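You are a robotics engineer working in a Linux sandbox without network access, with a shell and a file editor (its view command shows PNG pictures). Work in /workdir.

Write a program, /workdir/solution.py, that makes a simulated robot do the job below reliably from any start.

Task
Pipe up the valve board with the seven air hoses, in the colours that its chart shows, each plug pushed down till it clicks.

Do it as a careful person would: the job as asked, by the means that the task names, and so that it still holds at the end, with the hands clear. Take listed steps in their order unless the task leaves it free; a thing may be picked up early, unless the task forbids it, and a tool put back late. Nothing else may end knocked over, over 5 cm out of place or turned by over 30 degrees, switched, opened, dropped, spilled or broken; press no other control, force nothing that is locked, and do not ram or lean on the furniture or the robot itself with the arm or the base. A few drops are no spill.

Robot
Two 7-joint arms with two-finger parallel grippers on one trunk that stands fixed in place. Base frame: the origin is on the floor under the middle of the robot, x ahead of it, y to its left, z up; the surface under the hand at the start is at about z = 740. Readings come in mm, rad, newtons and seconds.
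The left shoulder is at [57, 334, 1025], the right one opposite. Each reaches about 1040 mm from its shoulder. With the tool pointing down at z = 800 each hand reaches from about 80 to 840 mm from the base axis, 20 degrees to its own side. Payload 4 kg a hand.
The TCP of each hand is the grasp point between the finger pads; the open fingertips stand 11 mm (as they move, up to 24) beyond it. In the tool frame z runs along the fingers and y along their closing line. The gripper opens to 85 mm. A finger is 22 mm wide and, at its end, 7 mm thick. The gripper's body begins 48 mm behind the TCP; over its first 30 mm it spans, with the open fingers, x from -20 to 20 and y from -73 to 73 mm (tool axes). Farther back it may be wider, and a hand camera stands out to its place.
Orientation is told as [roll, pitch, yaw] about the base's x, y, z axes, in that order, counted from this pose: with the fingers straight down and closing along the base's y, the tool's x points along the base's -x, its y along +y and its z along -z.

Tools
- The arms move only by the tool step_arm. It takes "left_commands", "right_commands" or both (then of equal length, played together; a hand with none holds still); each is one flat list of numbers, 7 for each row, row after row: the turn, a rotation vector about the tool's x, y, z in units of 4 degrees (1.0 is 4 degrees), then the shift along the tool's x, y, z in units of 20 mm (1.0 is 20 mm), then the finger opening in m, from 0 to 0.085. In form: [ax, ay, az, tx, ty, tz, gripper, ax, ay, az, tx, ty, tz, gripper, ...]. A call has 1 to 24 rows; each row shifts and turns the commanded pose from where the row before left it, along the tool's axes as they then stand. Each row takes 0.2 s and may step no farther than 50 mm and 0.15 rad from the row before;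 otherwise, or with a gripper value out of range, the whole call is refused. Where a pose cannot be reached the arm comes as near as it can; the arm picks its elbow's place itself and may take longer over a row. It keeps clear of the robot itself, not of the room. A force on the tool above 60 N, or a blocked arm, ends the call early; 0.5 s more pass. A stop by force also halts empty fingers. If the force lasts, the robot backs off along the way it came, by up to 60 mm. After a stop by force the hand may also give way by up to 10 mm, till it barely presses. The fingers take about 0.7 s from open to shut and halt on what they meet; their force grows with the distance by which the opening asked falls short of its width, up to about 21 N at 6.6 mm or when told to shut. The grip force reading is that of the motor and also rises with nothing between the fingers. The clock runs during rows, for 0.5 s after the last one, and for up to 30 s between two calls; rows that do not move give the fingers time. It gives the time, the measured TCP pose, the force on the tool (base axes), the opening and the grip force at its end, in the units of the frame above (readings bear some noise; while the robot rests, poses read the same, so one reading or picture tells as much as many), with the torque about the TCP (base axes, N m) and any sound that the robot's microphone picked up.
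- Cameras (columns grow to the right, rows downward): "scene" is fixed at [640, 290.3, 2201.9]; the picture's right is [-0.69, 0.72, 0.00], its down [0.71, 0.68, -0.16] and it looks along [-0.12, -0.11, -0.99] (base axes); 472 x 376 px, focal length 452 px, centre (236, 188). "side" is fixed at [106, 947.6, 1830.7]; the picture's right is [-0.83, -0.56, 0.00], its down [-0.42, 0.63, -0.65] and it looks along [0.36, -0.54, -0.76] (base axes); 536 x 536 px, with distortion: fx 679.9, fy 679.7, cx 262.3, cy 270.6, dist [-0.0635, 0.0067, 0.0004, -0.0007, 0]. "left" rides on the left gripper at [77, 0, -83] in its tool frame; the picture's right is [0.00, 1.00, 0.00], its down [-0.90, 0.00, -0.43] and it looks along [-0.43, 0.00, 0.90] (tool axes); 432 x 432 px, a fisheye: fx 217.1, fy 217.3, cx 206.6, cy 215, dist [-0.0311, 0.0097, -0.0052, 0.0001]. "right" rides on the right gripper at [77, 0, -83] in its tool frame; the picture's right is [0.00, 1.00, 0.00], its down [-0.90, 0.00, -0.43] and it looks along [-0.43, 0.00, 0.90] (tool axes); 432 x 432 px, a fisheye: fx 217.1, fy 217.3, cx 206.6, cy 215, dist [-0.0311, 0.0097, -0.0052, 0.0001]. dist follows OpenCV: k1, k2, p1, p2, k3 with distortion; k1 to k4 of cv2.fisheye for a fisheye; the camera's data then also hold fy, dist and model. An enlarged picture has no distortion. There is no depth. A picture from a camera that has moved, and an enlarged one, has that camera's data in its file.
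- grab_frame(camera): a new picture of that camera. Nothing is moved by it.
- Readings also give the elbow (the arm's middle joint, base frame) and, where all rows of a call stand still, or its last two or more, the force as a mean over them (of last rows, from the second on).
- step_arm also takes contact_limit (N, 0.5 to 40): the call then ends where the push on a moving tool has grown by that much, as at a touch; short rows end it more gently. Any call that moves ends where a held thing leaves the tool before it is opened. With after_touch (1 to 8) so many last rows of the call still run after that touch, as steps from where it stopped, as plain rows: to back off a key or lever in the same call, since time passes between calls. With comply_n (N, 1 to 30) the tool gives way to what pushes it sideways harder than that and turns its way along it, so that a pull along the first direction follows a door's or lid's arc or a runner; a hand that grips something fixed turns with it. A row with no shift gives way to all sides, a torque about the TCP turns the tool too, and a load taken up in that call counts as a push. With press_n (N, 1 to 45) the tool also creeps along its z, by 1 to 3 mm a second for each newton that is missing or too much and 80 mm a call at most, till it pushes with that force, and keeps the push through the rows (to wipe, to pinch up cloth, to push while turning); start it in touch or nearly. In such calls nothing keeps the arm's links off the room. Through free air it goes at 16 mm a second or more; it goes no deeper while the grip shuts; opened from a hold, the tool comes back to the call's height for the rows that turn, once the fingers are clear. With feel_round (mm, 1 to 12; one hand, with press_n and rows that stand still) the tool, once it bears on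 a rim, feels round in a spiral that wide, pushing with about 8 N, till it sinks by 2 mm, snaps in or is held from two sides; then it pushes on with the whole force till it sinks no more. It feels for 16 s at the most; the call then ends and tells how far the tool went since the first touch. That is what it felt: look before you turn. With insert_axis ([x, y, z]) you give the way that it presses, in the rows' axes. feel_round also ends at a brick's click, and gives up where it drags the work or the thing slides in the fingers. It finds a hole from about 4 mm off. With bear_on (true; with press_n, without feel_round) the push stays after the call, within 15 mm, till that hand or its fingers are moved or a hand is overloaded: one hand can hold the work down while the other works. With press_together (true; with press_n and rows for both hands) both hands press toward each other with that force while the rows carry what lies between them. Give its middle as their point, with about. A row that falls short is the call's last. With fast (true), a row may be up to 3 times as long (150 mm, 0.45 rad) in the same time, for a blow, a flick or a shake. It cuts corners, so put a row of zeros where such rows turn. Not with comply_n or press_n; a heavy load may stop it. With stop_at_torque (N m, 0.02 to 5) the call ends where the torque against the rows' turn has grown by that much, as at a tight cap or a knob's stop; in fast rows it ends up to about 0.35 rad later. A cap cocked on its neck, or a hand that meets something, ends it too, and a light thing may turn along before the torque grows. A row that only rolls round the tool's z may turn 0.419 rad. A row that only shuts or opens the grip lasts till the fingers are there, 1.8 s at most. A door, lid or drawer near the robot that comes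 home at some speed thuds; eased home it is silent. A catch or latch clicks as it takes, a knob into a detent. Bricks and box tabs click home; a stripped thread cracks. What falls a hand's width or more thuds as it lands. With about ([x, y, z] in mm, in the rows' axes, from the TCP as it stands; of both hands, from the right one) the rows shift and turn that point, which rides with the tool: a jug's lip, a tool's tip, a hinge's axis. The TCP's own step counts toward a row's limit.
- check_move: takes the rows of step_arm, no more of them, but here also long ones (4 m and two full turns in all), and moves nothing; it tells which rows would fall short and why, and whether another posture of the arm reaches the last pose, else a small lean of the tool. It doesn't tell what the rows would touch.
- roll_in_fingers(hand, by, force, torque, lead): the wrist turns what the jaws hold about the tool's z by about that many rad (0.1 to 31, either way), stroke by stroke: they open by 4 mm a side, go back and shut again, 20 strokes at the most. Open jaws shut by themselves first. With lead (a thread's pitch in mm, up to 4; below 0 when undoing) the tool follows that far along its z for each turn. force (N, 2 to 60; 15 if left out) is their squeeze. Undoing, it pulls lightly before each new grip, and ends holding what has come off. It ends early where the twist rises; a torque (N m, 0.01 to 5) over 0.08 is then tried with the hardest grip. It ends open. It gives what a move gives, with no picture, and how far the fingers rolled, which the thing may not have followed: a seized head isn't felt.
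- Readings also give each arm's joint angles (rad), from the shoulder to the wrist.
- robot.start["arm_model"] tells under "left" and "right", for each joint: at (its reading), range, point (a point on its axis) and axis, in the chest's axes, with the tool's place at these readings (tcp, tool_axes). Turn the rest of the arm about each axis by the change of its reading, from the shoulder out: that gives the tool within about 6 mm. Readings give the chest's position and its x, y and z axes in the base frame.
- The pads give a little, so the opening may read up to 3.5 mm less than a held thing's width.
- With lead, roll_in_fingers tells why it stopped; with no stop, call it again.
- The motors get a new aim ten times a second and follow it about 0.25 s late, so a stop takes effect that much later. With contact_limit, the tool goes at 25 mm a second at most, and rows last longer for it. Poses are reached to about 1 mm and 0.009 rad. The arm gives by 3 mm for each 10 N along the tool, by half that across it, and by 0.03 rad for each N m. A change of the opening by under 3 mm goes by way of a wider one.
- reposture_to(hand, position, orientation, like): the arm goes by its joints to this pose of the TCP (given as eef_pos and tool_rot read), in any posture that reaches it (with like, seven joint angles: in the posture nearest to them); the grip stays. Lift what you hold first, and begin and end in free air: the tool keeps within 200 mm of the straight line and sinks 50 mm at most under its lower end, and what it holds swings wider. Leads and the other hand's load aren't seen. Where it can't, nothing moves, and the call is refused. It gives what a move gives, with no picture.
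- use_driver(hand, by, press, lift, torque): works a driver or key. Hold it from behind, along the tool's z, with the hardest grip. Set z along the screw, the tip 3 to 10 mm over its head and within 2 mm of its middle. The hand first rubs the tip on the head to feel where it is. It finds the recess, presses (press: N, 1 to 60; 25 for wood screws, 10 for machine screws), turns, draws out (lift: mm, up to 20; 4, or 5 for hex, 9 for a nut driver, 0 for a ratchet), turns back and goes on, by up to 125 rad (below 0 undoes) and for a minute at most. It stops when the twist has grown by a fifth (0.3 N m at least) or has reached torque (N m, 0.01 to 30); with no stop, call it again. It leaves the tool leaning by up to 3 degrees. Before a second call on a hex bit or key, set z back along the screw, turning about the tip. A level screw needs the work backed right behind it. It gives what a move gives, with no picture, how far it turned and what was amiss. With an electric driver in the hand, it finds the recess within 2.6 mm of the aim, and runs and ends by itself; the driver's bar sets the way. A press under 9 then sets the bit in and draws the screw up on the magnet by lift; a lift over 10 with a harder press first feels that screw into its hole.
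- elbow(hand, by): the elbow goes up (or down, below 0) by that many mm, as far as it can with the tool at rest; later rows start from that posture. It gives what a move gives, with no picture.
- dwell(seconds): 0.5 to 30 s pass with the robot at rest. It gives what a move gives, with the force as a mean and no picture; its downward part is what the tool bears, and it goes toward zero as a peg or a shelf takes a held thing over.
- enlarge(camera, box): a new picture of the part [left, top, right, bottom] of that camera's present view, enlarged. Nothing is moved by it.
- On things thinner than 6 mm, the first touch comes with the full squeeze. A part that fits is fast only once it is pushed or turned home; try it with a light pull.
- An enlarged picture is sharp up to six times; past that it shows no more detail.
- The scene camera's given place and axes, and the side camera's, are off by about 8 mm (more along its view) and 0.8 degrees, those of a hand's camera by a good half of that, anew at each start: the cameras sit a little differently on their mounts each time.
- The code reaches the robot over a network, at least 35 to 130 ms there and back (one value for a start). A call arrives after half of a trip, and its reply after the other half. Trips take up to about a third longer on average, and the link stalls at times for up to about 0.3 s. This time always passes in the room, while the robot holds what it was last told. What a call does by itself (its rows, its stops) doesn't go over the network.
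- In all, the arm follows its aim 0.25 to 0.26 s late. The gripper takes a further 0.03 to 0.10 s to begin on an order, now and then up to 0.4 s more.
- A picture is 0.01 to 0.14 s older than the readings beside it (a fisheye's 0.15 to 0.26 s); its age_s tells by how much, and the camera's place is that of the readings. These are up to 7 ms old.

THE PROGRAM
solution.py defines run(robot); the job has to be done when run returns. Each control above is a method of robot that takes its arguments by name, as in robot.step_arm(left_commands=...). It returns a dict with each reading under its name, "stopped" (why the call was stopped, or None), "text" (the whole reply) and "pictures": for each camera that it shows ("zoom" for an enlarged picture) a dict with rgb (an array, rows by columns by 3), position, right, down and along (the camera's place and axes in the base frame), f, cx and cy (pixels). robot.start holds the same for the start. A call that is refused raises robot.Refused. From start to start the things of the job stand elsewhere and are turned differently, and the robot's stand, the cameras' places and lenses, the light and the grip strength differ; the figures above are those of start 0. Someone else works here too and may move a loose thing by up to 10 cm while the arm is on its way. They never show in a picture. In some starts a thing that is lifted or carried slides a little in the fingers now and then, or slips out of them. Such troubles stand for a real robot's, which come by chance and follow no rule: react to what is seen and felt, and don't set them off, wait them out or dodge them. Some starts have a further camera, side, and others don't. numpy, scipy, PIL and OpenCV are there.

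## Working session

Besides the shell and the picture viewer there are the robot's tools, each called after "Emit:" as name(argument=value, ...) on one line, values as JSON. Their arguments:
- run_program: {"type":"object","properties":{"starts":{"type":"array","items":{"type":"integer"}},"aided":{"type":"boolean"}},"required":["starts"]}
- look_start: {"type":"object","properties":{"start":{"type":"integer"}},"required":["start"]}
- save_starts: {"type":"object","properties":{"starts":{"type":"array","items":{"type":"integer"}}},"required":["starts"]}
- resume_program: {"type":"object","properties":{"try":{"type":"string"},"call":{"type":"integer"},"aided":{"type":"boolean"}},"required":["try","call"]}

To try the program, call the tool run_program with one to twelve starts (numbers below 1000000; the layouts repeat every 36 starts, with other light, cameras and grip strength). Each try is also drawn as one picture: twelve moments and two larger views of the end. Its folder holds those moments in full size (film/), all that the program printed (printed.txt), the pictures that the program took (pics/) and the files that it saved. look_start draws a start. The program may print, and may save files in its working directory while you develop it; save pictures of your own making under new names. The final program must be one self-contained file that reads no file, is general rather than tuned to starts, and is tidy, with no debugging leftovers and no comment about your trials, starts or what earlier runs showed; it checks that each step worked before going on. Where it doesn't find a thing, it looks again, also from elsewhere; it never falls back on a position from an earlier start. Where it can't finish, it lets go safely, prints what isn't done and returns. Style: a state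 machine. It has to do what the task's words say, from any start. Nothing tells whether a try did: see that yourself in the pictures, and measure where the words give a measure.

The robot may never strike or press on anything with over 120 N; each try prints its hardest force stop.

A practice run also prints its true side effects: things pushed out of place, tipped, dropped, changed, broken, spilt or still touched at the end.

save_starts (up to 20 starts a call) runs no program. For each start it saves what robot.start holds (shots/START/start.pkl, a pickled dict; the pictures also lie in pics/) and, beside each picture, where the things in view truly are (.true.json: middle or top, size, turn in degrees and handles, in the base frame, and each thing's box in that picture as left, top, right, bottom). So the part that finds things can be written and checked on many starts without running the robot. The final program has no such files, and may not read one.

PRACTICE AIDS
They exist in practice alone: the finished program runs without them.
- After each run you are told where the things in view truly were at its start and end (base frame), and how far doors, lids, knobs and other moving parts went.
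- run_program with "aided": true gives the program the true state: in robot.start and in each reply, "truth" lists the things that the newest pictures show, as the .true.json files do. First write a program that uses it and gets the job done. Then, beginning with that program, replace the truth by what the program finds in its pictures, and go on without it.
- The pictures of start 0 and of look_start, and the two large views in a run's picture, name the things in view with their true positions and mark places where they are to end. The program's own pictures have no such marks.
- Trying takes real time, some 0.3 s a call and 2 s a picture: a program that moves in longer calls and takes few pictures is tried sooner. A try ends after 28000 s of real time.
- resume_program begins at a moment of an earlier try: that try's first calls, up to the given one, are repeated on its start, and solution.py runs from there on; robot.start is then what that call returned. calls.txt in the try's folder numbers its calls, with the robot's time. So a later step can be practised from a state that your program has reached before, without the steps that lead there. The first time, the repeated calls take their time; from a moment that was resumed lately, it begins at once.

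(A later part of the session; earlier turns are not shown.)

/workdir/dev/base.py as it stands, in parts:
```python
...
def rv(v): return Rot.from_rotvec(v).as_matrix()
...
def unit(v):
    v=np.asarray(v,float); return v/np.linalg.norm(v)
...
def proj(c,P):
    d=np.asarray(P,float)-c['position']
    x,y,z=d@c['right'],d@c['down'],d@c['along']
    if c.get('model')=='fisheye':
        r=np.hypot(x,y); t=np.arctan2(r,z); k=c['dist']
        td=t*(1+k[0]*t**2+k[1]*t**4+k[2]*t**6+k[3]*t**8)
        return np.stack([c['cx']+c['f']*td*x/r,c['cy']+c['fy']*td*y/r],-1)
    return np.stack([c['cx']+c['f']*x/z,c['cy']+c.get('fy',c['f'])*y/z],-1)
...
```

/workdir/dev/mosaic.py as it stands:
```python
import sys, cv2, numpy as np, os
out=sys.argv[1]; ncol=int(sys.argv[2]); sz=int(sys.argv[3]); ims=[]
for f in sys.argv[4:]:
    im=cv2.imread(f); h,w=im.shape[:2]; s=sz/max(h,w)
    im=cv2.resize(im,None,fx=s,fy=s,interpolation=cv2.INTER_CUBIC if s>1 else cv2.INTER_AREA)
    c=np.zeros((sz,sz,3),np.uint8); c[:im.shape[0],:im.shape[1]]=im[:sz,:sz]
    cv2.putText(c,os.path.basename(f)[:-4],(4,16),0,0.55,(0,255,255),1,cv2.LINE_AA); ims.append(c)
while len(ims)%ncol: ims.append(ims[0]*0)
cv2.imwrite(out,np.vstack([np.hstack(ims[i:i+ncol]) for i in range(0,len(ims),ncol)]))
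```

```bash
cd /workdir/dev && cat > an3.py <<'EOF'
from base import *
from scipy.optimize import least_squares
views,obs=pickle.load(open('obs.pkl','rb'))
names=['P','1A','1B','2A','2B','3A','3B','AIR','RO','RB','SO','SB','CO','CB','s1','s2']
init=np.array([[702,268],[702,213],[702,172],[702,112],[702,72],[702,12],[703,-29],[577,275],[604,196],[514,196],[604,91],[535,91],[604,-16],[556,-16],[480,270],[482,-34]],float)
X0=np.c_[init,np.full(16,788.)]; X0[14:,2]=750
O=[(vi,f[:2],np.argmin(np.linalg.norm(init-P[:2],axis=1))) for vi,f,P in obs]
def camof(c,m):
    M=np.column_stack([c['right'],c['down'],c['along']]); c=dict(c)
    c['position']=c['position']+M@m[:3]; M=M@rv(m[3:6]); c['right'],c['down'],c['along']=M.T
    return c
def res(x):
    X=x[7:].reshape(-1,3); out=[]
    for vi,u,k in O:
        c=camof(views[vi][0],x[:6]); c['f']=c['f']*(1+x[6])
        out.append((proj(c,X[k])-u)/c['f']*1000)
    return np.r_[np.ravel(out),x[:3]/40]
s=least_squares(res,np.r_[np.zeros(7),X0.ravel()],loss='soft_l1',f_scale=0.5,x_scale='jac')
print(s.x[:7],np.median(np.abs(s.fun)),np.percentile(np.abs(s.fun),95))
cov=np.linalg.inv(s.jac.T@s.jac)*np.median(np.abs(s.fun))**2*2.2
print(np.sqrt(np.diag(cov))[:10])
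X=s.x[7:].reshape(-1,3)
d=unit((X[0]-X[6])[:2]); ex=np.array([d[1],-d[0]])
for n,P in zip(names,X): print(n,np.round(P,2),np.round([(P-X[3])[:2]@ex,(P-X[3])[:2]@d],2))
pickle.dump((s.x[:7],X),open('ba.pkl','wb'))
for (vi,f,P),(_,u,k) in list(zip(obs,O))[:12]:
    c=camof(views[vi][0],s.x[:6]); print(names[k],f[2:]/c['f']*((X[k]-c['position'])@c['along']))
EOF
python3 an3.py
```

```text
[-1.98339411e+00  2.53863780e+00  1.10366715e+00  7.11142333e-03
  5.47592753e-04  3.08609516e-03  9.66304480e-04] 0.4023119767847719 2.581254146301691
[7.09872919e-02 1.10588012e-01 1.40964753e-01 3.17137477e-04
 2.44371627e-04 2.55485861e-04 7.01657007e-04 2.03925326e-01
 1.69878258e-01 3.38202509e-01]
P [702.68 266.47 788.19] [ -0.   154.95]
1A [702.51 211.39 788.54] [-0.18 99.87]
1B [702.59 171.43 788.27] [-0.1 59.9]
2A [702.69 111.52 788.45] [0. 0.]
2B [702.85  71.49 788.45] [  0.15 -40.03]
3A [702.98  11.47 788.45] [   0.28 -100.06]
3B [702.7  -28.22 788.89] [  -0.   -139.74]
AIR [578.44 266.24 796.37] [-124.25  154.72]
RO [603.72 191.25 798.54] [-98.97  79.74]
RB [518.72 191.21 798.56] [-183.96   79.69]
SO [603.79  91.24 798.76] [-98.9  -20.28]
SB [538.74  91.18 798.85] [-163.95  -20.33]
CO [603.91  -8.58 798.9 ] [ -98.79 -120.1 ]
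CB [559.    -8.5  799.09] [-143.7  -120.02]
s1 [468.54 291.07 751.18] [-234.13  179.57]
s2 [467.77 -61.69 746.57] [-234.93 -173.2 ]
RO [7.00616671 7.94966552]
AIR [7.57836385 9.67693192]
RB [7.89454674 9.51249068]
s1 [4.88130788 7.18622956]
CO [6.37213972 8.18425042]
SO [7.24878129 7.64632695]
CB [6.62275081 8.81229427]
SB [13.38287632 14.73349088]
s2 [5.01868012 7.70656461]
1A [6.48853994 8.1119334 ]
1B [6.5237648  8.03290204]
P [6.20618718 8.11739141]
```

```bash
cd /workdir/dev && cat > base2.py <<'EOF'
import numpy as np, cv2, pickle, time
from scipy.spatial.transform import Rotation as Rot
R0 = np.diag([-1.0, 1.0, -1.0]); D=np.pi/180; UP=np.array([0,0,1.])
def rpy2R(r): return Rot.from_euler('xyz', r).as_matrix() @ R0
def R2rpy(R,near=0):
    e=Rot.from_matrix(R @ R0.T).as_euler('xyz'); e[2]+=2*np.pi*np.round((near-e[2])/2/np.pi); return e
def rv(v): return Rot.from_rotvec(v).as_matrix()
def logR(R): return Rot.from_matrix(R).as_rotvec()
def unit(v):
    v=np.asarray(v,float); return v/np.linalg.norm(v)
def proj(c,P):
    d=np.asarray(P,float)-c['position']
    x,y,z=d@c['right'],d@c['down'],d@c['along']
    if c.get('model')=='fisheye':
        r=np.hypot(x,y); t=np.arctan2(r,z); k=c['dist']
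        td=t*(1+k[0]*t**2+k[1]*t**4+k[2]*t**6+k[3]*t**8)
        return np.stack([c['cx']+c['f']*td*x/r,c['cy']+c['fy']*td*y/r],-1)
    return np.stack([c['cx']+c['f']*x/z,c['cy']+c.get('fy',c['f'])*y/z],-1)
HANDS=('left','right')
def Q(p,roll=0,pitch=0,yaw=0): return np.r_[np.array(p,float),roll*D,pitch*D,yaw*D]
class Bot:
    def __init__(s, robot):
        s.r=robot; s.last=robot.start; s.log=[]; s.t0=time.time()
        s.grip={h:min(0.085,robot.start[h+'_opening']/1000) for h in HANDS}
        s.cmd={h:np.r_[robot.start[h+'_eef_pos'],robot.start[h+'_tool_rot']] for h in HANDS}
    def pose(s,h): return np.array(s.last[h+'_eef_pos']), rpy2R(s.last[h+'_tool_rot'])
    def call(s,name,**k):
        r=getattr(s.r,name)(**k)
        if 'left_eef_pos' in r: s.last=r
        s.log.append((name,k,r)); s.reply=r
        for l in r['text'].split('\n'):
            if 'sound' in l or 'hear' in l or 'click' in l: print('  >>',l)
        if r['stopped']: print('  STOP',r['stopped'][:110])
        return r
    def play(s,tracks,**k):
        n=len(next(iter(tracks.values())))
        for i in range(0,n,24):
            args={}
            for h,tr in tracks.items():
                q=s.cmd[h]; rows=[]
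                for t in tr[i:i+24]:
                    R=rpy2R(q[3:]); rows+=list(logR(R.T@rpy2R(t[3:]))/(4*D))+list(R.T@(t[:3]-q[:3])/20)+[s.grip[h]]; q=t
                args[h+'_commands']=[float(x) for x in rows]
            r=s.call('step_arm',**args,**k)
            for h,tr in tracks.items():
                if r['stopped']:
                    pts=np.array([s.cmd[h]]+list(tr[i:i+24])); u=np.linspace(0,len(pts)-1,2000)
                    fine=np.column_stack([np.interp(u,np.arange(len(pts)),c) for c in pts.T])
                    s.cmd[h]=fine[np.argmin(np.linalg.norm(fine[:,:3]-r[h+'_eef_pos'],axis=1))]
                else: s.cmd[h]=np.array(tr[i:i+24][-1])
            if r['stopped']: break
        return r
    def go(s,step=45.,turn=0.14,ease=True,rows=1,tag='',hold=0,opts={},**ways):
        ways={h:np.array([s.cmd[h]]+(list(w) if isinstance(w,list) else [w])) for h,w in ways.items()}
        cum={}
        for h,w in ways.items():
            d=np.diff(w,axis=0); cost=np.maximum(np.linalg.norm(d[:,:3],axis=1)/step,np.linalg.norm(d[:,3:],axis=1)/turn)+1e-9
            cum[h]=np.r_[0,np.cumsum(cost)]
        L=max(c[-1] for c in cum.values())
        ramp=np.array([0.3,0.65]) if ease else np.array([])
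        n=max(rows,int(np.ceil(L-1e-6+2*(len(ramp)-ramp.sum()))))
        v=np.ones(n)
        for i,x in enumerate(ramp):
            if i<n: v[i]=min(v[i],x); v[-1-i]=min(v[-1-i],x)
        u=np.r_[np.cumsum(v)/v.sum(),np.ones(hold)]
        r=s.play({h:np.column_stack([np.interp(u*cum[h][-1],cum[h],c) for c in w.T]) for h,w in ways.items()},**opts)
        for h in ways:
            p,R=s.pose(h)
            print('%5.1f %4.0f'%(r['clock'],time.time()-s.t0),tag,h[0],np.round(s.cmd[h][:3]),np.round(s.cmd[h][3:]/D),'err',np.round(p-s.cmd[h][:3],1),np.round(np.linalg.norm(logR(R@rpy2R(s.cmd[h][3:]).T)),3),'F',r[h+'_wrist_force'],'op',r[h+'_opening'],r[h+'_gripper_force'])
        return r
    def setgrip(s,h,g):
        s.grip[h]=g
        return s.go(tag='grip',ease=False,**{h:s.cmd[h]})
    def zoom(s,cam,P,half):
        c=s.r.start['pictures'][cam]
        if cam in HANDS:
            p,R=s.pose(cam); c=dict(c); c['position']=p+R@np.array([77,0,-83.]); c['right']=R[:,1]; c['down']=R@unit([-.9026,0,-.4305]); c['along']=R@unit([-.4305,0,.9026])
        u=proj(c,P); H,W=c['rgb'].shape[:2]
        u=np.clip(u,half,[W-half,H-half])
        return s.call('enlarge',camera=cam,box=[int(u[0]-half),int(u[1]-half),int(u[0]+half),int(u[1]+half)])
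    def save(s,name='log.pkl'):
        pickle.dump(s.log,open(name,'wb'))
EOF
cat > p1.py <<'EOF'
PORT={'P':(0,155,788.4),'1A':(0,100,788.4),'1B':(0,60,788.4),'2A':(0,0,788.4),'2B':(0,-40,788.4),'3A':(0,-100,788.4),'3B':(0,-140,788.4),'AIR':(-124,155,796.4),'RO':(-99,80,798.7),'RB':(-184,80,798.7),'SO':(-99,-20,798.7),'SB':(-164,-20,798.7),'CO':(-99,-120,798.7),'CB':(-144,-120,798.7)}
def port(n): return np.array(PORT[n])+[702.7,111.4,0]
PHI=30*D
AT=np.array([np.sin(PHI),0,np.cos(PHI)]); NT=np.array([np.cos(PHI),0,-np.sin(PHI)])
CT=np.array([-11,0,24.])+8*NT+3*AT
OTHER={'left':'right','right':'left'}
LEAN={'left':270,'right':-270}
def held(P,yaw):
    q=Q(P,0,-30,yaw); q[:3]-=rpy2R(q[3:])@CT; return q
def plugs(r,col): return [t for t in r['truth'] if t['name']==col+' hose plug']
def hanging(b,col,near):
    c=[t for t in plugs(b.reply,col) if t['centre'][2]>830]
    t=min(c,key=lambda t:np.linalg.norm(np.array(t['centre'])-near)); return np.array(t['centre']),t
def catch(b,h,col,guess):
    yaw=LEAN[h]; back=np.array([-np.cos(yaw*D),-np.sin(yaw*D),0])
    b.call('grab_frame',camera=h)
    for i in range(8):
        b.call('dwell',seconds=0.5); print('   swing',b.last['clock'],hanging(b,col,guess)[0],hanging(b,col,guess)[1]['tilt'])
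    P,t=hanging(b,col,guess)
    b.grip[h]=0.04
    b.go(**{h:held(P+back*40,yaw)})
    b.zoom(h,P,50); P,t=hanging(b,col,P); print(t)
    b.go(**{h:held(P,yaw)},step=15)
    b.zoom(h,P,50); b.zoom('side',P,60); P,t=hanging(b,col,P); print(t)
    b.setgrip(h,0)
    b.zoom(h,P,50); b.zoom('side',P,60); P,t=hanging(b,col,P); print(t)
def run(robot):
    b=Bot(robot)
    try:
        A='left';B='right';col='blue'
        P=np.array([575,389,746.]); yaw=106
        b.grip[A]=0.028
        b.go(**{A:Q(P+[0,0,80],0,0,yaw),B:held([520,-50,930],LEAN[B])})
        b.zoom(A,P,50)
        b.go(**{A:Q([P[0],P[1],766],0,0,yaw)},step=25)
        b.zoom(A,P,50)
        b.setgrip(A,0)
        b.go(**{A:[Q([P[0],P[1]+20,900],0,0,yaw),Q([P[0]-20,P[1]+30,1150],0,-30,yaw)]},step=30)
        b.go(**{A:Q([520,130,1250],0,-40,yaw+90)},step=25)
        catch(b,B,col,np.array([520,130,920]))
        b.go(**{A:[Q([520,260,1100],0,0,270),Q([520,220,960],0,-40,270)],B:[held([520,60,1050],LEAN[B]),held([520,110,1200],LEAN[B])]},step=30)
        b.zoom('side',[520,130,1050],150)
        b.setgrip(A,0.04)
        b.go(**{A:held([520,300,900],270)},step=30)
        catch(b,A,col,np.array([520,130,900]))
        b.zoom('side',[520,130,1050],150)
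    finally: b.save()
EOF
cat base2.py p1.py > ../solution.py
```

```text
(no output)
```

Emit:
run_program(starts=[0], aided=true)

```text
start 0: the program crashed; ended at 35 s after 31 calls; force stops 0; side effects: none; picture: runs/006_start0/film.png
truly, at the start (base frame, mm): red air hose middle [450.0, 495.0, 743.0]; red hose plug middle [413.0, 388.0, 746.0], turned 170.0 degrees; red hose plug middle [452.0, 381.0, 746.0], turned -9.0 degrees; blue air hose middle [527.0, 491.0, 743.0]; blue hose plug middle [537.0, 378.0, 746.0], turned -165.0 degrees; blue hose plug middle [575.0, 389.0, 746.0], turned 16.0 degrees; blue air hose middle [585.0, -247.0, 743.0]; blue hose plug middle [593.0, -133.0, 746.0], turned 165.0 degrees; blue hose plug middle [632.0, -143.0, 746.0], turned -14.0 degrees; blue air hose middle [786.0, 474.0, 743.0]; blue hose plug middle [761.0, 363.0, 746.0], turned 177.0 degrees; blue hose plug middle [800.0, 361.0, 746.0], turned -2.0 degrees; white air hose middle [510.0, -247.0, 743.0]; white hose plug middle [486.0, -136.0, 746.0], turned -178.0 degrees; white hose plug middle [526.0, -134.0, 746.0], turned -178.0 degrees; white air hose middle [628.0, 518.0, 743.0]
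truly, at the end (base frame, mm): red air hose middle [450.0, 495.0, 743.0]; red hose plug middle [413.0, 388.0, 746.0], turned 170.0 degrees; red hose plug middle [452.0, 381.0, 746.0], turned -9.0 degrees; blue air hose middle [576.0, 513.0, 747.0]; blue hose plug middle [507.0, 428.0, 747.0], turned 157.0 degrees; blue hose plug middle [524.0, 418.0, 749.0], turned 177.0 degrees; blue air hose middle [585.0, -247.0, 743.0]; blue hose plug middle [593.0, -133.0, 746.0], turned 165.0 degrees; blue hose plug middle [632.0, -143.0, 746.0], turned -14.0 degrees; blue air hose middle [786.0, 474.0, 743.0]; blue hose plug middle [761.0, 363.0, 746.0], turned 177.0 degrees; blue hose plug middle [800.0, 361.0, 746.0], turned -2.0 degrees; white air hose middle [510.0, -247.0, 743.0]; white hose plug middle [486.0, -136.0, 746.0], turned -178.0 degrees; white hose plug middle [526.0, -134.0, 746.0], turned -178.0 degrees; white air hose middle [628.0, 518.0, 743.0]
2.9 20.9
 16.2   23  l [ 520.  130. 1250.] [  0. -40. 196.] err [ 31.4 251.4 -90.4] 1.386 F [-0.2, -0.5, 0.4] op 12.9 20.9
   swing 17.3 [ 547.  390. 1142.] 59
   swing 18.3 [ 547.  390. 1142.] 59
   swing 19.4 [ 547.  390. 1142.] 59
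   swing 20.4 [ 547.  390. 1142.] 59
   swing 21.4 [ 547.  390. 1142.] 59
   swing 22.4 [ 547.  390. 1142.] 59
   swing 23.5 [ 547.  390. 1142.] 59
   swing 24.5 [ 547.  390. 1142.] 59
 28.7   44  r [ 547.  336. 1160.] [   0.  -30. -270.] err [ -9.  -79.2 -44.3] 0.009 F [0.8, 0.1, -0.1] op 40.2 0.1
{'name': 'blue hose plug', 'centre': [547.0, 390.0, 1142.0], 'size': [13.0, 13.0, 47.0], 'yaw': -76.0, 'tilt': 59, 'foot_top_z': [1124.0, 1161.0]}
 29.8   47  r [ 547.  376. 1160.] [   0.  -30. -270.] err [ -10.5 -115.8  -44.9] 0.011 F [1.0, -0.4, 0.1] op 40.2 0.1
{'name': 'blue hose plug', 'centre': [547.0, 390.0, 1142.0], 'size': [13.0, 13.0, 47.0], 'yaw': -76.0, 'tilt': 59, 'foot_top_z': [1124.0, 1161.0]}
 31.0   50 grip r [ 547.  376. 1160.] [   0.  -30. -270.] err [ -10.5 -115.8  -44.9] 0.011 F [0.2, -0.9, 0.4] op 0.0 16.5
{'name': 'blue hose plug', 'centre': [547.0, 390.0, 1142.0], 'size': [13.0, 13.0, 47.0], 'yaw': -76.0, 'tilt': 59, 'foot_top_z': [1124.0, 1161.0]}
 32.4   54  l [520. 220. 960.] [  0. -40. 270.] err [ 35.9 162.2 194. ] 2.61 F [0.2, -0.4, 0.0] op 12.9 20.8
 32.4   54  r [ 520.   96. 1218.] [   0.  -30. -270.] err [  16.7  137.5 -111.6] 0.013 F [-0.5, -0.4, -0.2] op 0.0 15.9
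  >> heard: thud
 33.4   56 grip l [520. 220. 960.] [  0. -40. 270.] err [ 36.2 162.5 193.6] 2.612 F [0.6, -0.1, -0.2] op 40.7 0.0
 34.3   58  l [520. 314. 918.] [  0. -30. 270.] err [ 45.5  55.2 233.6] 2.615 F [-0.3, 0.3, 0.0] op 40.7 0.0
Traceback (most recent call last):
  File "solution.py", line 127, in run
    catch(b,A,col,np.array([520,130,900]))
    ~~~~~^^^^^^^^^^^^^^^^^^^^^^^^^^^^^^^^^
  File "solution.py", line 100, in catch
    b.call('dwell',seconds=0.5); print('   swing',b.last['clock'],hanging(b,col,guess)[0],hanging(b,col,guess)[1]['tilt'])
                                                                  ~~~~~~~^^^^^^^^^^^^^
  File "solution.py", line 95, in hanging
    t=min(c,key=lambda t:np.linalg.norm(np.array(t['centre'])-near)); return np.array(t['centre']),t
ValueError: min() iterable argument is empty
```

```bash
cd /workdir; head -14 runs/006_start0/printed.txt | cut -c1-200; python3 - <<'EOF'
import pickle
log=pickle.load(open('/workdir/runs/006_start0/log.pkl','rb'))
for n,k,r in log[:9]:
    if n=='step_arm': print(r['left_joint angles'],r['left_eef_pos'],r['left_tool_rot'],r['right_joint angles'],r['right_eef_pos'],r['text'].split('chest axes')[1][60:])
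EOF
```

```text
  8.5    7  l [575. 389. 826.] [  0.   0. 106.] err [-0.8 -1.4 -0.8] 0.008 F [-0.1, -1.0, 0.3] op 27.7 0.1
  8.5    7  r [520. -64. 948.] [   0.  -30. -270.] err [-0.5 -1.3  0.3] 0.003 F [-0.5, -0.4, 1.2] op 85.1 0.1
 10.1    9  l [575. 389. 766.] [  0.   0. 106.] err [-2.3  0.2 -0.8] 0.006 F [-0.1, -0.5, 0.4] op 27.7 0.0
 11.1   10 grip l [575. 389. 766.] [  0.   0. 106.] err [-2.5  0.1  0.2] 0.006 F [-0.6, -0.2, 0.0] op 12.9 20.7
 14.6   20  l [ 555.  419. 1150.] [  0. -30. 106.] err [-0.8 -1.3 -3.4] 0.003 F [-1.0, -0.3, 0.6] op 12.9 20.9
 16.2   23  l [ 520.  130. 1250.] [  0. -40. 196.] err [ 31.4 251.4 -90.4] 1.386 F [-0.2, -0.5, 0.4] op 12.9 20.9
   swing 17.3 [ 547.  390. 1142.] 59
   swing 18.3 [ 547.  390. 1142.] 59
   swing 19.4 [ 547.  390. 1142.] 59
   swing 20.4 [ 547.  390. 1142.] 59
   swing 21.4 [ 547.  390. 1142.] 59
   swing 22.4 [ 547.  390. 1142.] 59
   swing 23.5 [ 547.  390. 1142.] 59
   swing 24.5 [ 547.  390. 1142.] 59
[-0.412, 0.623, -0.579, 1.599, 0.382, 1.035, 1.614] [538.8, 353.1, 900.6] [0.002, -0.002, 1.25] [0.541, 0.761, 0.258, 0.988, -0.307, 1.745, -0.374] [497.0, -75.0, 988.1] 
[-0.335, 0.761, -0.368, 1.552, 0.325, 0.885, 1.152] [574.2, 387.6, 825.2] [-0.005, 0.004, 1.845] [0.538, 0.545, 0.464, 1.648, -0.874, 1.103, -1.255] [519.5, -64.8, 948.6] 
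[-0.314, 0.855, -0.328, 1.592, 0.363, 0.75, 1.122] [572.7, 389.2, 765.2] [-0.003, 0.002, 1.845] [0.538, 0.545, 0.464, 1.646, -0.873, 1.103, -1.255] [519.6, -64.7, 948.5] 
[-0.316, 0.853, -0.33, 1.592, 0.363, 0.754, 1.122] [572.5, 389.1, 766.2] [-0.003, 0.002, 1.845] [0.538, 0.545, 0.464, 1.646, -0.873, 1.103, -1.255] [519.6, -64.7, 948.5] 
[0.003, 0.585, -0.243, 0.88, 0.625, 1.901, 1.215] [554.2, 417.7, 1146.6] [-0.003, -0.522, 1.85] [0.538, 0.545, 0.464, 1.646, -0.873, 1.103, -1.255] [519.6, -64.8, 948.5] 
[0.293, 0.686, 0.398, 0.667, 0.279, 2.044, 1.248] [551.4, 381.4, 1159.6] [-0.005, -0.546, 2.045] [0.538, 0.545, 0.464, 1.646, -0.873, 1.103, -1.255] [519.7, -64.7, 948.5] 
```

```bash
cd /workdir; python3 - <<'EOF'
import pickle
log=pickle.load(open('/workdir/runs/006_start0/log.pkl','rb'))
for i,(n,k,r) in enumerate(log):
    if n=='step_arm':
        ls=r['text'].split('\n')
        print(i,r['clock'],[len(v)//7 for v in k.values()],r['stopped'],[l for l in ls if not l.startswith(('left_','right_','chest','clock'))], r['left_eef_pos'],r['left_tool_rot'],r['right_eef_pos'])
EOF
```

```text
0 5.5 [24, 24] None ["left joints allow a turn about the tool's z of: [2.094, -5.934]", "right joints allow a turn about the tool's z of: [2.967, -4.189]"] [538.8, 353.1, 900.6] [0.002, -0.002, 1.25] [497.0, -75.0, 988.1]
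1 8.5 [12, 12] None ["left joints allow a turn about the tool's z of: [2.443, -5.236]", "right joints allow a turn about the tool's z of: [1.92, -5.934]"] [574.2, 387.6, 825.2] [-0.005, 0.004, 1.845] [519.5, -64.8, 948.6]
3 10.1 [5] None ["left joints allow a turn about the tool's z of: [2.443, -5.236]"] [572.7, 389.2, 765.2] [-0.003, 0.002, 1.845] [519.6, -64.7, 948.5]
5 11.1 [1] None ["left joints allow a turn about the tool's z of: [2.443, -5.236]"] [572.5, 389.1, 766.2] [-0.003, 0.002, 1.845] [519.6, -64.7, 948.5]
6 14.6 [15] None ["left joints allow a turn about the tool's z of: [1.92, -4.538]"] [554.2, 417.7, 1146.6] [-0.003, -0.522, 1.85] [519.6, -64.8, 948.5]
7 16.2 [15] None ['left hand out of reach, approached as far as the arm can: row 3 (row 3: joint 6 at its end (1 is at the shoulder); short by 8.0 mm and 0.035 rad)', "left joints allow a turn about the tool's z of: [1.745, -4.538]"] [551.4, 381.4, 1159.6] [-0.005, -0.546, 2.045] [519.7, -64.7, 948.5]
17 28.7 [13] None ['right hand out of reach, approached as far as the arm can: row 10 (row 10: joint 4 at its end (1 is at the shoulder); short by 13.0 mm and 0.0 rad)', "right joints allow a turn about the tool's z of: [0.698, -5.411]"] [551.1, 381.6, 1159.7] [-0.003, -0.546, 2.044] [538.0, 257.3, 1116.0]
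19 29.8 [5] None ['right hand out of reach, approached as far as the arm can: row 2 (row 2: joint 4 at its end (1 is at the shoulder); short by 9.0 mm and 0.0 rad)', "right joints allow a turn about the tool's z of: [0.698, -5.411]"] [551.1, 381.7, 1159.6] [-0.005, -0.546, 2.044] [536.5, 260.7, 1115.4]
22 31.0 [1] None ["right joints allow a turn about the tool's z of: [0.698, -5.411]"] [551.1, 381.6, 1159.7] [-0.005, -0.546, 2.044] [536.5, 260.7, 1115.4]
25 32.4 [19, 19] None ['left hand out of reach, approached as far as the arm can: row 2 (row 2: joint 6 at its end (1 is at the shoulder); short by 7.0 mm and 0.052 rad)', "left joints allow a turn about the tool's z of: [1.745, -4.363]", "right joints allow a turn about the tool's z of: [0.873, -5.236]"] [555.9, 382.2, 1154.0] [-0.009, -0.504, 2.11] [536.7, 234.0, 1106.7]
27 33.4 [1] None ["left joints allow a turn about the tool's z of: [1.745, -4.363]", 'heard: thud'] [556.2, 382.5, 1153.6] [-0.009, -0.504, 2.108] [536.8, 234.0, 1106.8]
28 34.3 [6] None ['left hand out of reach, approached as far as the arm can: row 2 (row 2: joint 6 at its end (1 is at the shoulder); short by 8.0 mm and 0.017 rad)', "left joints allow a turn about the tool's z of: [1.92, -4.363]"] [565.5, 368.7, 1151.9] [-0.026, -0.471, 2.11] [536.8, 234.0, 1106.7]
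```

```bash
cd /workdir/dev && python3 - <<'EOF'
s=open('base2.py').read()
s=s.replace("""            if 'sound' in l or 'hear' in l or 'click' in l: print('  >>',l)""","""            if 'heard' in l or 'out of reach' in l or 'felt' in l or 'first touch' in l: print('  >>',l)""")
s=s.replace("""            r=s.call('step_arm',**args,**k)
""","""            r=s.call('step_arm',**args,**k)
            if 'out of reach' in r['text']: raise RuntimeError('reach')
""")
open('base2.py','w').write(s)
EOF
cat > p1.py <<'EOF'
PORT={'P':(0,155,788.4),'1A':(0,100,788.4),'1B':(0,60,788.4),'2A':(0,0,788.4),'2B':(0,-40,788.4),'3A':(0,-100,788.4),'3B':(0,-140,788.4),'AIR':(-124,155,796.4),'RO':(-99,80,798.7),'RB':(-184,80,798.7),'SO':(-99,-20,798.7),'SB':(-164,-20,798.7),'CO':(-99,-120,798.7),'CB':(-144,-120,798.7)}
def port(n): return np.array(PORT[n])+[702.7,111.4,0]
PHI=30*D
AT=np.array([np.sin(PHI),0,np.cos(PHI)]); NT=np.array([np.cos(PHI),0,-np.sin(PHI)])
CT=np.array([-11,0,24.])+8*NT+3*AT
OTHER={'left':'right','right':'left'}
LEAN={'left':270,'right':-270}; SG={'left':1,'right':-1}
def held(P,yaw):
    q=Q(P,0,-30,yaw); q[:3]-=rpy2R(q[3:])@CT; return q
def plugs(r,col): return [t for t in r['truth'] if t['name']==col+' hose plug']
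def hanging(b,col,near):
    c=[t for t in plugs(b.reply,col) if t['centre'][2]>830]
    t=min(c,key=lambda t:np.linalg.norm(np.array(t['centre'])-near)); return np.array(t['centre']),t
def catch(b,h,col,guess,n=6):
    yaw=LEAN[h]; back=np.array([-np.cos(yaw*D),-np.sin(yaw*D),0])
    b.zoom(h,guess,80)
    for i in range(n):
        b.go(ease=False,**{h:b.cmd[h]}); print('   swing',b.last['clock'],hanging(b,col,guess)[0],hanging(b,col,guess)[1]['tilt'])
    P,t=hanging(b,col,guess)
    b.grip[h]=0.04
    b.go(**{h:held(P+back*40,yaw)})
    b.zoom(h,P,50); P,t=hanging(b,col,P); print(t)
    b.go(**{h:held(P,yaw)},step=15)
    b.zoom(h,P,50); b.zoom('side',P,60); P,t=hanging(b,col,P); print(t)
    b.setgrip(h,0)
    b.zoom(h,P,50); b.zoom('side',P,60); P,t=hanging(b,col,P); print(t)
def run(robot):
    b=Bot(robot)
    try:
        A='left';B='right';col='blue'; s=SG[A]
        P=np.array([575,389,746.]); yaw=286
        b.grip[A]=0.028
        b.go(**{A:Q(P+[0,0,80],0,0,yaw),B:held([560,-100*s,900],LEAN[B])})
        b.zoom(A,P,50)
        b.go(**{A:Q([P[0],P[1],766],0,0,yaw)},step=25)
        b.zoom(A,P,50)
        b.setgrip(A,0)
        b.go(**{A:[Q([P[0],P[1]+20,900],0,0,yaw),Q([520,P[1]-40,1150],0,-20,yaw)]},step=30)
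        b.go(**{A:Q([560,60*s,1250],0,-45,280*s)},step=25)
        catch(b,B,col,np.array([560,80*s,920]),10)
        b.go(**{A:[Q([560,150*s,1100],0,-30,LEAN[A]),Q([560,50*s,930],0,-30,LEAN[A])],B:[held([560,-60*s,1050],LEAN[B]),held([560,-60*s,1190],LEAN[B])]},step=30)
        b.zoom('side',[520,60,1050],150)
        b.setgrip(A,0.04)
        b.go(**{A:held([560,100*s,900],LEAN[A])},step=30)
        catch(b,A,col,np.array([560,-50*s,890]))
        b.zoom('side',[520,60,1050],150)
    finally: b.save()
EOF
cat base2.py p1.py > ../solution.py
```

```text
(no output)
```

Emit:
run_program(starts=[0], aided=true)

```text
start 0: the program ran to its end; ended at 47 s after 47 calls; force stops 0; side effects: ah blue1 a is still touched; ah blue1 b is still touched; picture: runs/007_start0/film.png
truly, at the start (base frame, mm): red air hose middle [450.0, 495.0, 743.0]; red hose plug middle [413.0, 388.0, 746.0], turned 170.0 degrees; red hose plug middle [452.0, 381.0, 746.0], turned -9.0 degrees; blue air hose middle [527.0, 491.0, 743.0]; blue hose plug middle [537.0, 378.0, 746.0], turned -165.0 degrees; blue hose plug middle [575.0, 389.0, 746.0], turned 16.0 degrees; blue air hose middle [585.0, -247.0, 743.0]; blue hose plug middle [593.0, -133.0, 746.0], turned 165.0 degrees; blue hose plug middle [632.0, -143.0, 746.0], turned -14.0 degrees; blue air hose middle [786.0, 474.0, 743.0]; blue hose plug middle [761.0, 363.0, 746.0], turned 177.0 degrees; blue hose plug middle [800.0, 361.0, 746.0], turned -2.0 degrees; white air hose middle [510.0, -247.0, 743.0]; white hose plug middle [486.0, -136.0, 746.0], turned -178.0 degrees; white hose plug middle [526.0, -134.0, 746.0], turned -178.0 degrees; white air hose middle [628.0, 518.0, 743.0]
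truly, at the end (base frame, mm): red air hose middle [450.0, 495.0, 743.0]; red hose plug middle [413.0, 388.0, 746.0], turned 170.0 degrees; red hose plug middle [452.0, 381.0, 746.0], turned -9.0 degrees; blue air hose middle [577.0, -49.0, 1062.0]; blue hose plug middle [560.0, -65.0, 1193.0], turned 109.0 degrees; blue hose plug middle [583.0, -33.0, 898.0], turned 150.0 degrees; blue air hose middle [585.0, -247.0, 743.0]; blue hose plug middle [593.0, -133.0, 746.0], turned 165.0 degrees; blue hose plug middle [632.0, -143.0, 746.0], turned -14.0 degrees; blue air hose middle [786.0, 474.0, 743.0]; blue hose plug middle [761.0, 363.0, 746.0], turned 177.0 degrees; blue hose plug middle [800.0, 361.0, 746.0], turned -2.0 degrees; white air hose middle [510.0, -247.0, 743.0]; white hose plug middle [486.0, -136.0, 746.0], turned -178.0 degrees; white hose plug middle [526.0, -134.0, 746.0], turned -178.0 degrees; white air hose middle [628.0, 518.0, 743.0]
270.] err [ 0.1  0.7 -0.5] 0.002 F [0.4, -0.2, 0.4] op 40.1 0.1
{'name': 'blue hose plug', 'centre': [552.0, 99.0, 849.0], 'size': [13.0, 13.0, 47.0], 'yaw': 116.0, 'tilt': 8, 'foot_top_z': [825.0, 874.0]}
 31.5   48 grip r [544.  99. 868.] [   0.  -30. -270.] err [ 0.1  0.5 -0.6] 0.003 F [-0.3, -0.2, 0.1] op 12.8 20.9
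{'name': 'blue hose plug', 'centre': [544.0, 108.0, 850.0], 'size': [13.0, 13.0, 47.0], 'yaw': 110.0, 'tilt': 3, 'foot_top_z': [826.0, 873.0]}
 35.3   59  l [560.  50. 930.] [  0. -30. 270.] err [ 0.5 -3.8  4.5] 0.018 F [0.4, -1.5, 9.3] op 12.8 21.1
 35.3   59  r [ 560.  -74. 1208.] [   0.  -30. -270.] err [ 0.8  1.8 -2.3] 0.011 F [-0.3, 2.9, -10.2] op 12.8 20.6
 36.8   63 grip l [560.  50. 930.] [  0. -30. 270.] err [ 0.6 -3.8  4.6] 0.018 F [0.7, -0.6, 0.2] op 40.2 0.1
 38.4   65  l [560. 114. 918.] [  0. -30. 270.] err [-0.3  1.2 -1.5] 0.003 F [0.6, 0.1, 0.5] op 40.2 0.1
 39.2   68  l [560. 114. 918.] [  0. -30. 270.] err [-0.3  1.1 -1.3] 0.004 F [0.3, 0.3, -0.2] op 40.2 0.0
   swing 39.2 [584. -39. 900.] 100
 39.9   69  l [560. 114. 918.] [  0. -30. 270.] err [-0.3  1.1 -1.3] 0.004 F [-0.3, 0.4, 0.2] op 40.2 0.0
   swing 39.9 [550. -38. 900.] 96
 40.7   70  l [560. 114. 918.] [  0. -30. 270.] err [-0.3  1.1 -1.3] 0.004 F [-0.2, 0.4, 0.7] op 40.2 0.1
   swing 40.7 [591.   0. 905.] 109
 41.4   72  l [560. 114. 918.] [  0. -30. 270.] err [-0.3  1.1 -1.3] 0.004 F [0.1, 0.1, 0.0] op 40.2 0.2
   swing 41.4 [556. -53. 900.] 95
 42.2   73  l [560. 114. 918.] [  0. -30. 270.] err [-0.3  1.1 -1.3] 0.004 F [0.1, 0.0, -0.7] op 40.2 0.1
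   swing 42.2 [573.  -5. 903.] 105
 42.9   74  l [560. 114. 918.] [  0. -30. 270.] err [-0.3  1.1 -1.3] 0.004 F [-0.2, 0.1, 0.9] op 40.2 0.0
   swing 42.9 [583. -34. 900.] 101
 44.5   77  l [583.  20. 918.] [  0. -30. 270.] err [-0.1  0.1 -1.2] 0.004 F [0.2, 0.0, -0.3] op 40.2 0.2
{'name': 'blue hose plug', 'centre': [585.0, -19.0, 902.0], 'size': [13.0, 13.0, 47.0], 'yaw': 117.0, 'tilt': 105, 'foot_top_z': [887.0, 917.0]}
 45.9   80  l [585.  -5. 920.] [  0. -30. 270.] err [-0.4 -0.7 -1.1] 0.004 F [0.7, 0.0, 0.0] op 40.2 0.0
{'name': 'blue hose plug', 'centre': [564.0, -33.0, 900.0], 'size': [13.0, 13.0, 47.0], 'yaw': 126.0, 'tilt': 99, 'foot_top_z': [887.0, 912.0]}
 47.3   84 grip l [585.  -5. 920.] [  0. -30. 270.] err [-0.3 -0.7 -1.2] 0.004 F [0.3, 0.5, -0.2] op 11.3 21.4
{'name': 'blue hose plug', 'centre': [583.0, -33.0, 898.0], 'size': [13.0, 13.0, 47.0], 'yaw': 150.0, 'tilt': 100, 'foot_top_z': [885.0, 911.0]}
```

```bash
cd /workdir; grep -v "^ *[0-9.]* *[0-9]*  [lr] " runs/007_start0/printed.txt | head -24 | cut -c1-200;  P=runs/007_start0/pics; python3 dev/mosaic.py v/a.png 6 320 $(ls $P/*.png | grep -v 000_)
```

```text
 11.5   10 grip l [575. 389. 766.] [  0.   0. 286.] err [-1.6  0.2 -0.7] 0.006 F [0.5, 0.7, 0.0] op 12.8 20.9
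   swing 19.8 [541.  92. 849.] 5
   swing 20.5 [538. 128. 853.] 5
   swing 21.3 [566.  53. 849.] 11
   swing 22.0 [541.  93. 849.] 5
   swing 22.8 [546. 115. 850.] 2
   swing 23.5 [560.  48. 850.] 12
   swing 24.3 [538. 121. 851.] 4
   swing 25.0 [554.  85. 848.] 5
   swing 25.8 [555.  58. 849.] 10
   swing 26.5 [541. 118. 851.] 3
{'name': 'blue hose plug', 'centre': [544.0, 113.0, 850.0], 'size': [13.0, 13.0, 47.0], 'yaw': 109.0, 'tilt': 2, 'foot_top_z': [826.0, 874.0]}
{'name': 'blue hose plug', 'centre': [552.0, 99.0, 849.0], 'size': [13.0, 13.0, 47.0], 'yaw': 116.0, 'tilt': 8, 'foot_top_z': [825.0, 874.0]}
 31.5   48 grip r [544.  99. 868.] [   0.  -30. -270.] err [ 0.1  0.5 -0.6] 0.003 F [-0.3, -0.2, 0.1] op 12.8 20.9
{'name': 'blue hose plug', 'centre': [544.0, 108.0, 850.0], 'size': [13.0, 13.0, 47.0], 'yaw': 110.0, 'tilt': 3, 'foot_top_z': [826.0, 873.0]}
 36.8   63 grip l [560.  50. 930.] [  0. -30. 270.] err [ 0.6 -3.8  4.6] 0.018 F [0.7, -0.6, 0.2] op 40.2 0.1
   swing 39.2 [584. -39. 900.] 100
   swing 39.9 [550. -38. 900.] 96
   swing 40.7 [591.   0. 905.] 109
   swing 41.4 [556. -53. 900.] 95
   swing 42.2 [573.  -5. 903.] 105
   swing 42.9 [583. -34. 900.] 101
{'name': 'blue hose plug', 'centre': [585.0, -19.0, 902.0], 'size': [13.0, 13.0, 47.0], 'yaw': 117.0, 'tilt': 105, 'foot_top_z': [887.0, 917.0]}
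{'name': 'blue hose plug', 'centre': [564.0, -33.0, 900.0], 'size': [13.0, 13.0, 47.0], 'yaw': 126.0, 'tilt': 99, 'foot_top_z': [887.0, 912.0]}
```

View /workdir/v/a.png

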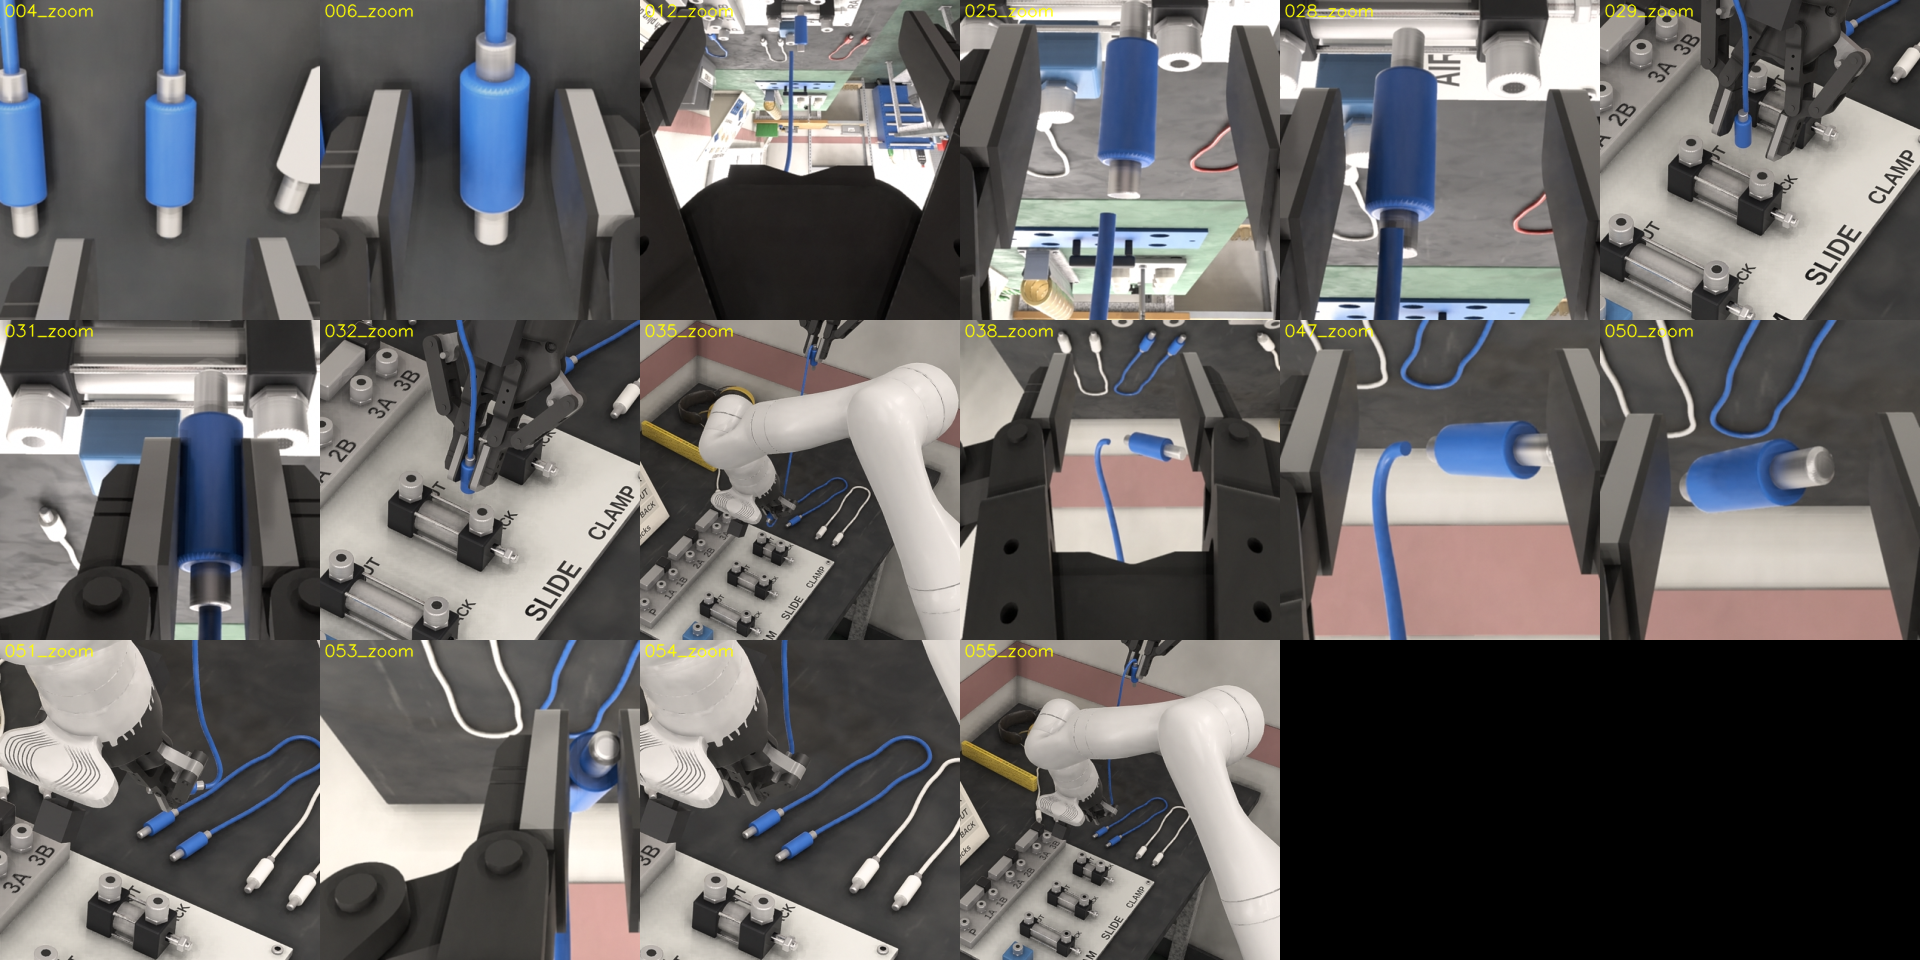

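```bash
cd /workdir/dev && cat > common.py <<'EOF'
PORT={'P':(0,155,788.4),'1A':(0,100,788.4),'1B':(0,60,788.4),'2A':(0,0,788.4),'2B':(0,-40,788.4),'3A':(0,-100,788.4),'3B':(0,-140,788.4),'AIR':(-124,155,796.4),'RO':(-99,80,798.7),'RB':(-184,80,798.7),'SO':(-99,-20,798.7),'SB':(-164,-20,798.7),'CO':(-99,-120,798.7),'CB':(-144,-120,798.7)}
def port(n): return np.array(PORT[n])+[702.7,111.4,0]
OTHER={'left':'right','right':'left'}; SG={'left':1,'right':-1}
def plugs(r,col): return [t for t in r['truth'] if t['name']==col+' hose plug']
def nearest(b,col,near):
    t=min(plugs(b.reply,col),key=lambda t:np.linalg.norm(np.array(t['centre'])-near)); return np.array(t['centre']),t
def brief(t): return (t['centre'],t['yaw'],t['tilt'])
EOF
cat > p2.py <<'EOF'
PHI=30*D
AT=np.array([np.sin(PHI),0,np.cos(PHI)]); NT=np.array([np.cos(PHI),0,-np.sin(PHI)])
def run(robot):
    b=Bot(robot)
    try:
        h='left'; col='red'
        CT=np.array([-11,0,24.])+5.5*NT+3*AT
        def held(P,pitch,yaw):
            q=Q(P,0,pitch,yaw); q[:3]-=rpy2R(q[3:])@CT; return q
        P=np.array([413,388,746.5]); yaw=80
        b.grip[h]=0.028
        b.go(left=held(P+[0,0,50],60,yaw),right=Q([400,-300,1070]))
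        b.go(left=held(P,60,yaw),step=15)
        b.zoom(h,P,50)
        b.setgrip(h,0)
        b.go(left=held(P+[0,0,100],60,yaw))
        T=port('AIR')+[0.9,-1.15,0]
        b.go(left=held(T+[0,0,70],-30,20))
        b.go(left=held(T+[0,0,32],-30,20),step=15)
        b.zoom(h,T,50); b.zoom('side',T,40)
        c,t=nearest(b,col,T); print(brief(t)); 
        R=rpy2R(b.cmd[h][3:]); down=R.T@-UP
        for off in ([6,0,0],[3,0,0],[2,0,0],[1,0,0],[0,0,0]):
            b.go(left=held(T+off+[0,0,28],-30,20),step=10)
            for k in range(11):
                r=b.go(left=b.cmd[h]-[0,0,2,0,0,0],ease=False,tag='push')
                print('      ',off,brief(nearest(b,col,T)[1]))
                if r['left_wrist_force'][2]>(8 if off[0]>2 else 25) or 'click' in r['text']: break
            b.zoom(h,T,50)
            if 'click' in r['text']: break
        for k in range(2):
            r=b.go(left=b.cmd[h]-[0,0,1,0,0,0],ease=False,tag='more'); print('      ',brief(nearest(b,col,T)[1]))
        for k in range(6):
            r=b.go(left=b.cmd[h]+[0,0,2,0,0,0],ease=False,tag='pull'); print('      ',brief(nearest(b,col,T)[1]))
            if r['left_wrist_force'][2]<-8: break
        b.setgrip(h,0.03)
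        b.go(left=b.cmd[h]+[-40,0,80,0,0,0])
        b.zoom('side',T,100)
        print([brief(t) for t in plugs(b.reply,col)])
    finally: b.save()
EOF
cat base2.py common.py p2.py > ../solution.py
```

```text
(no output)
```

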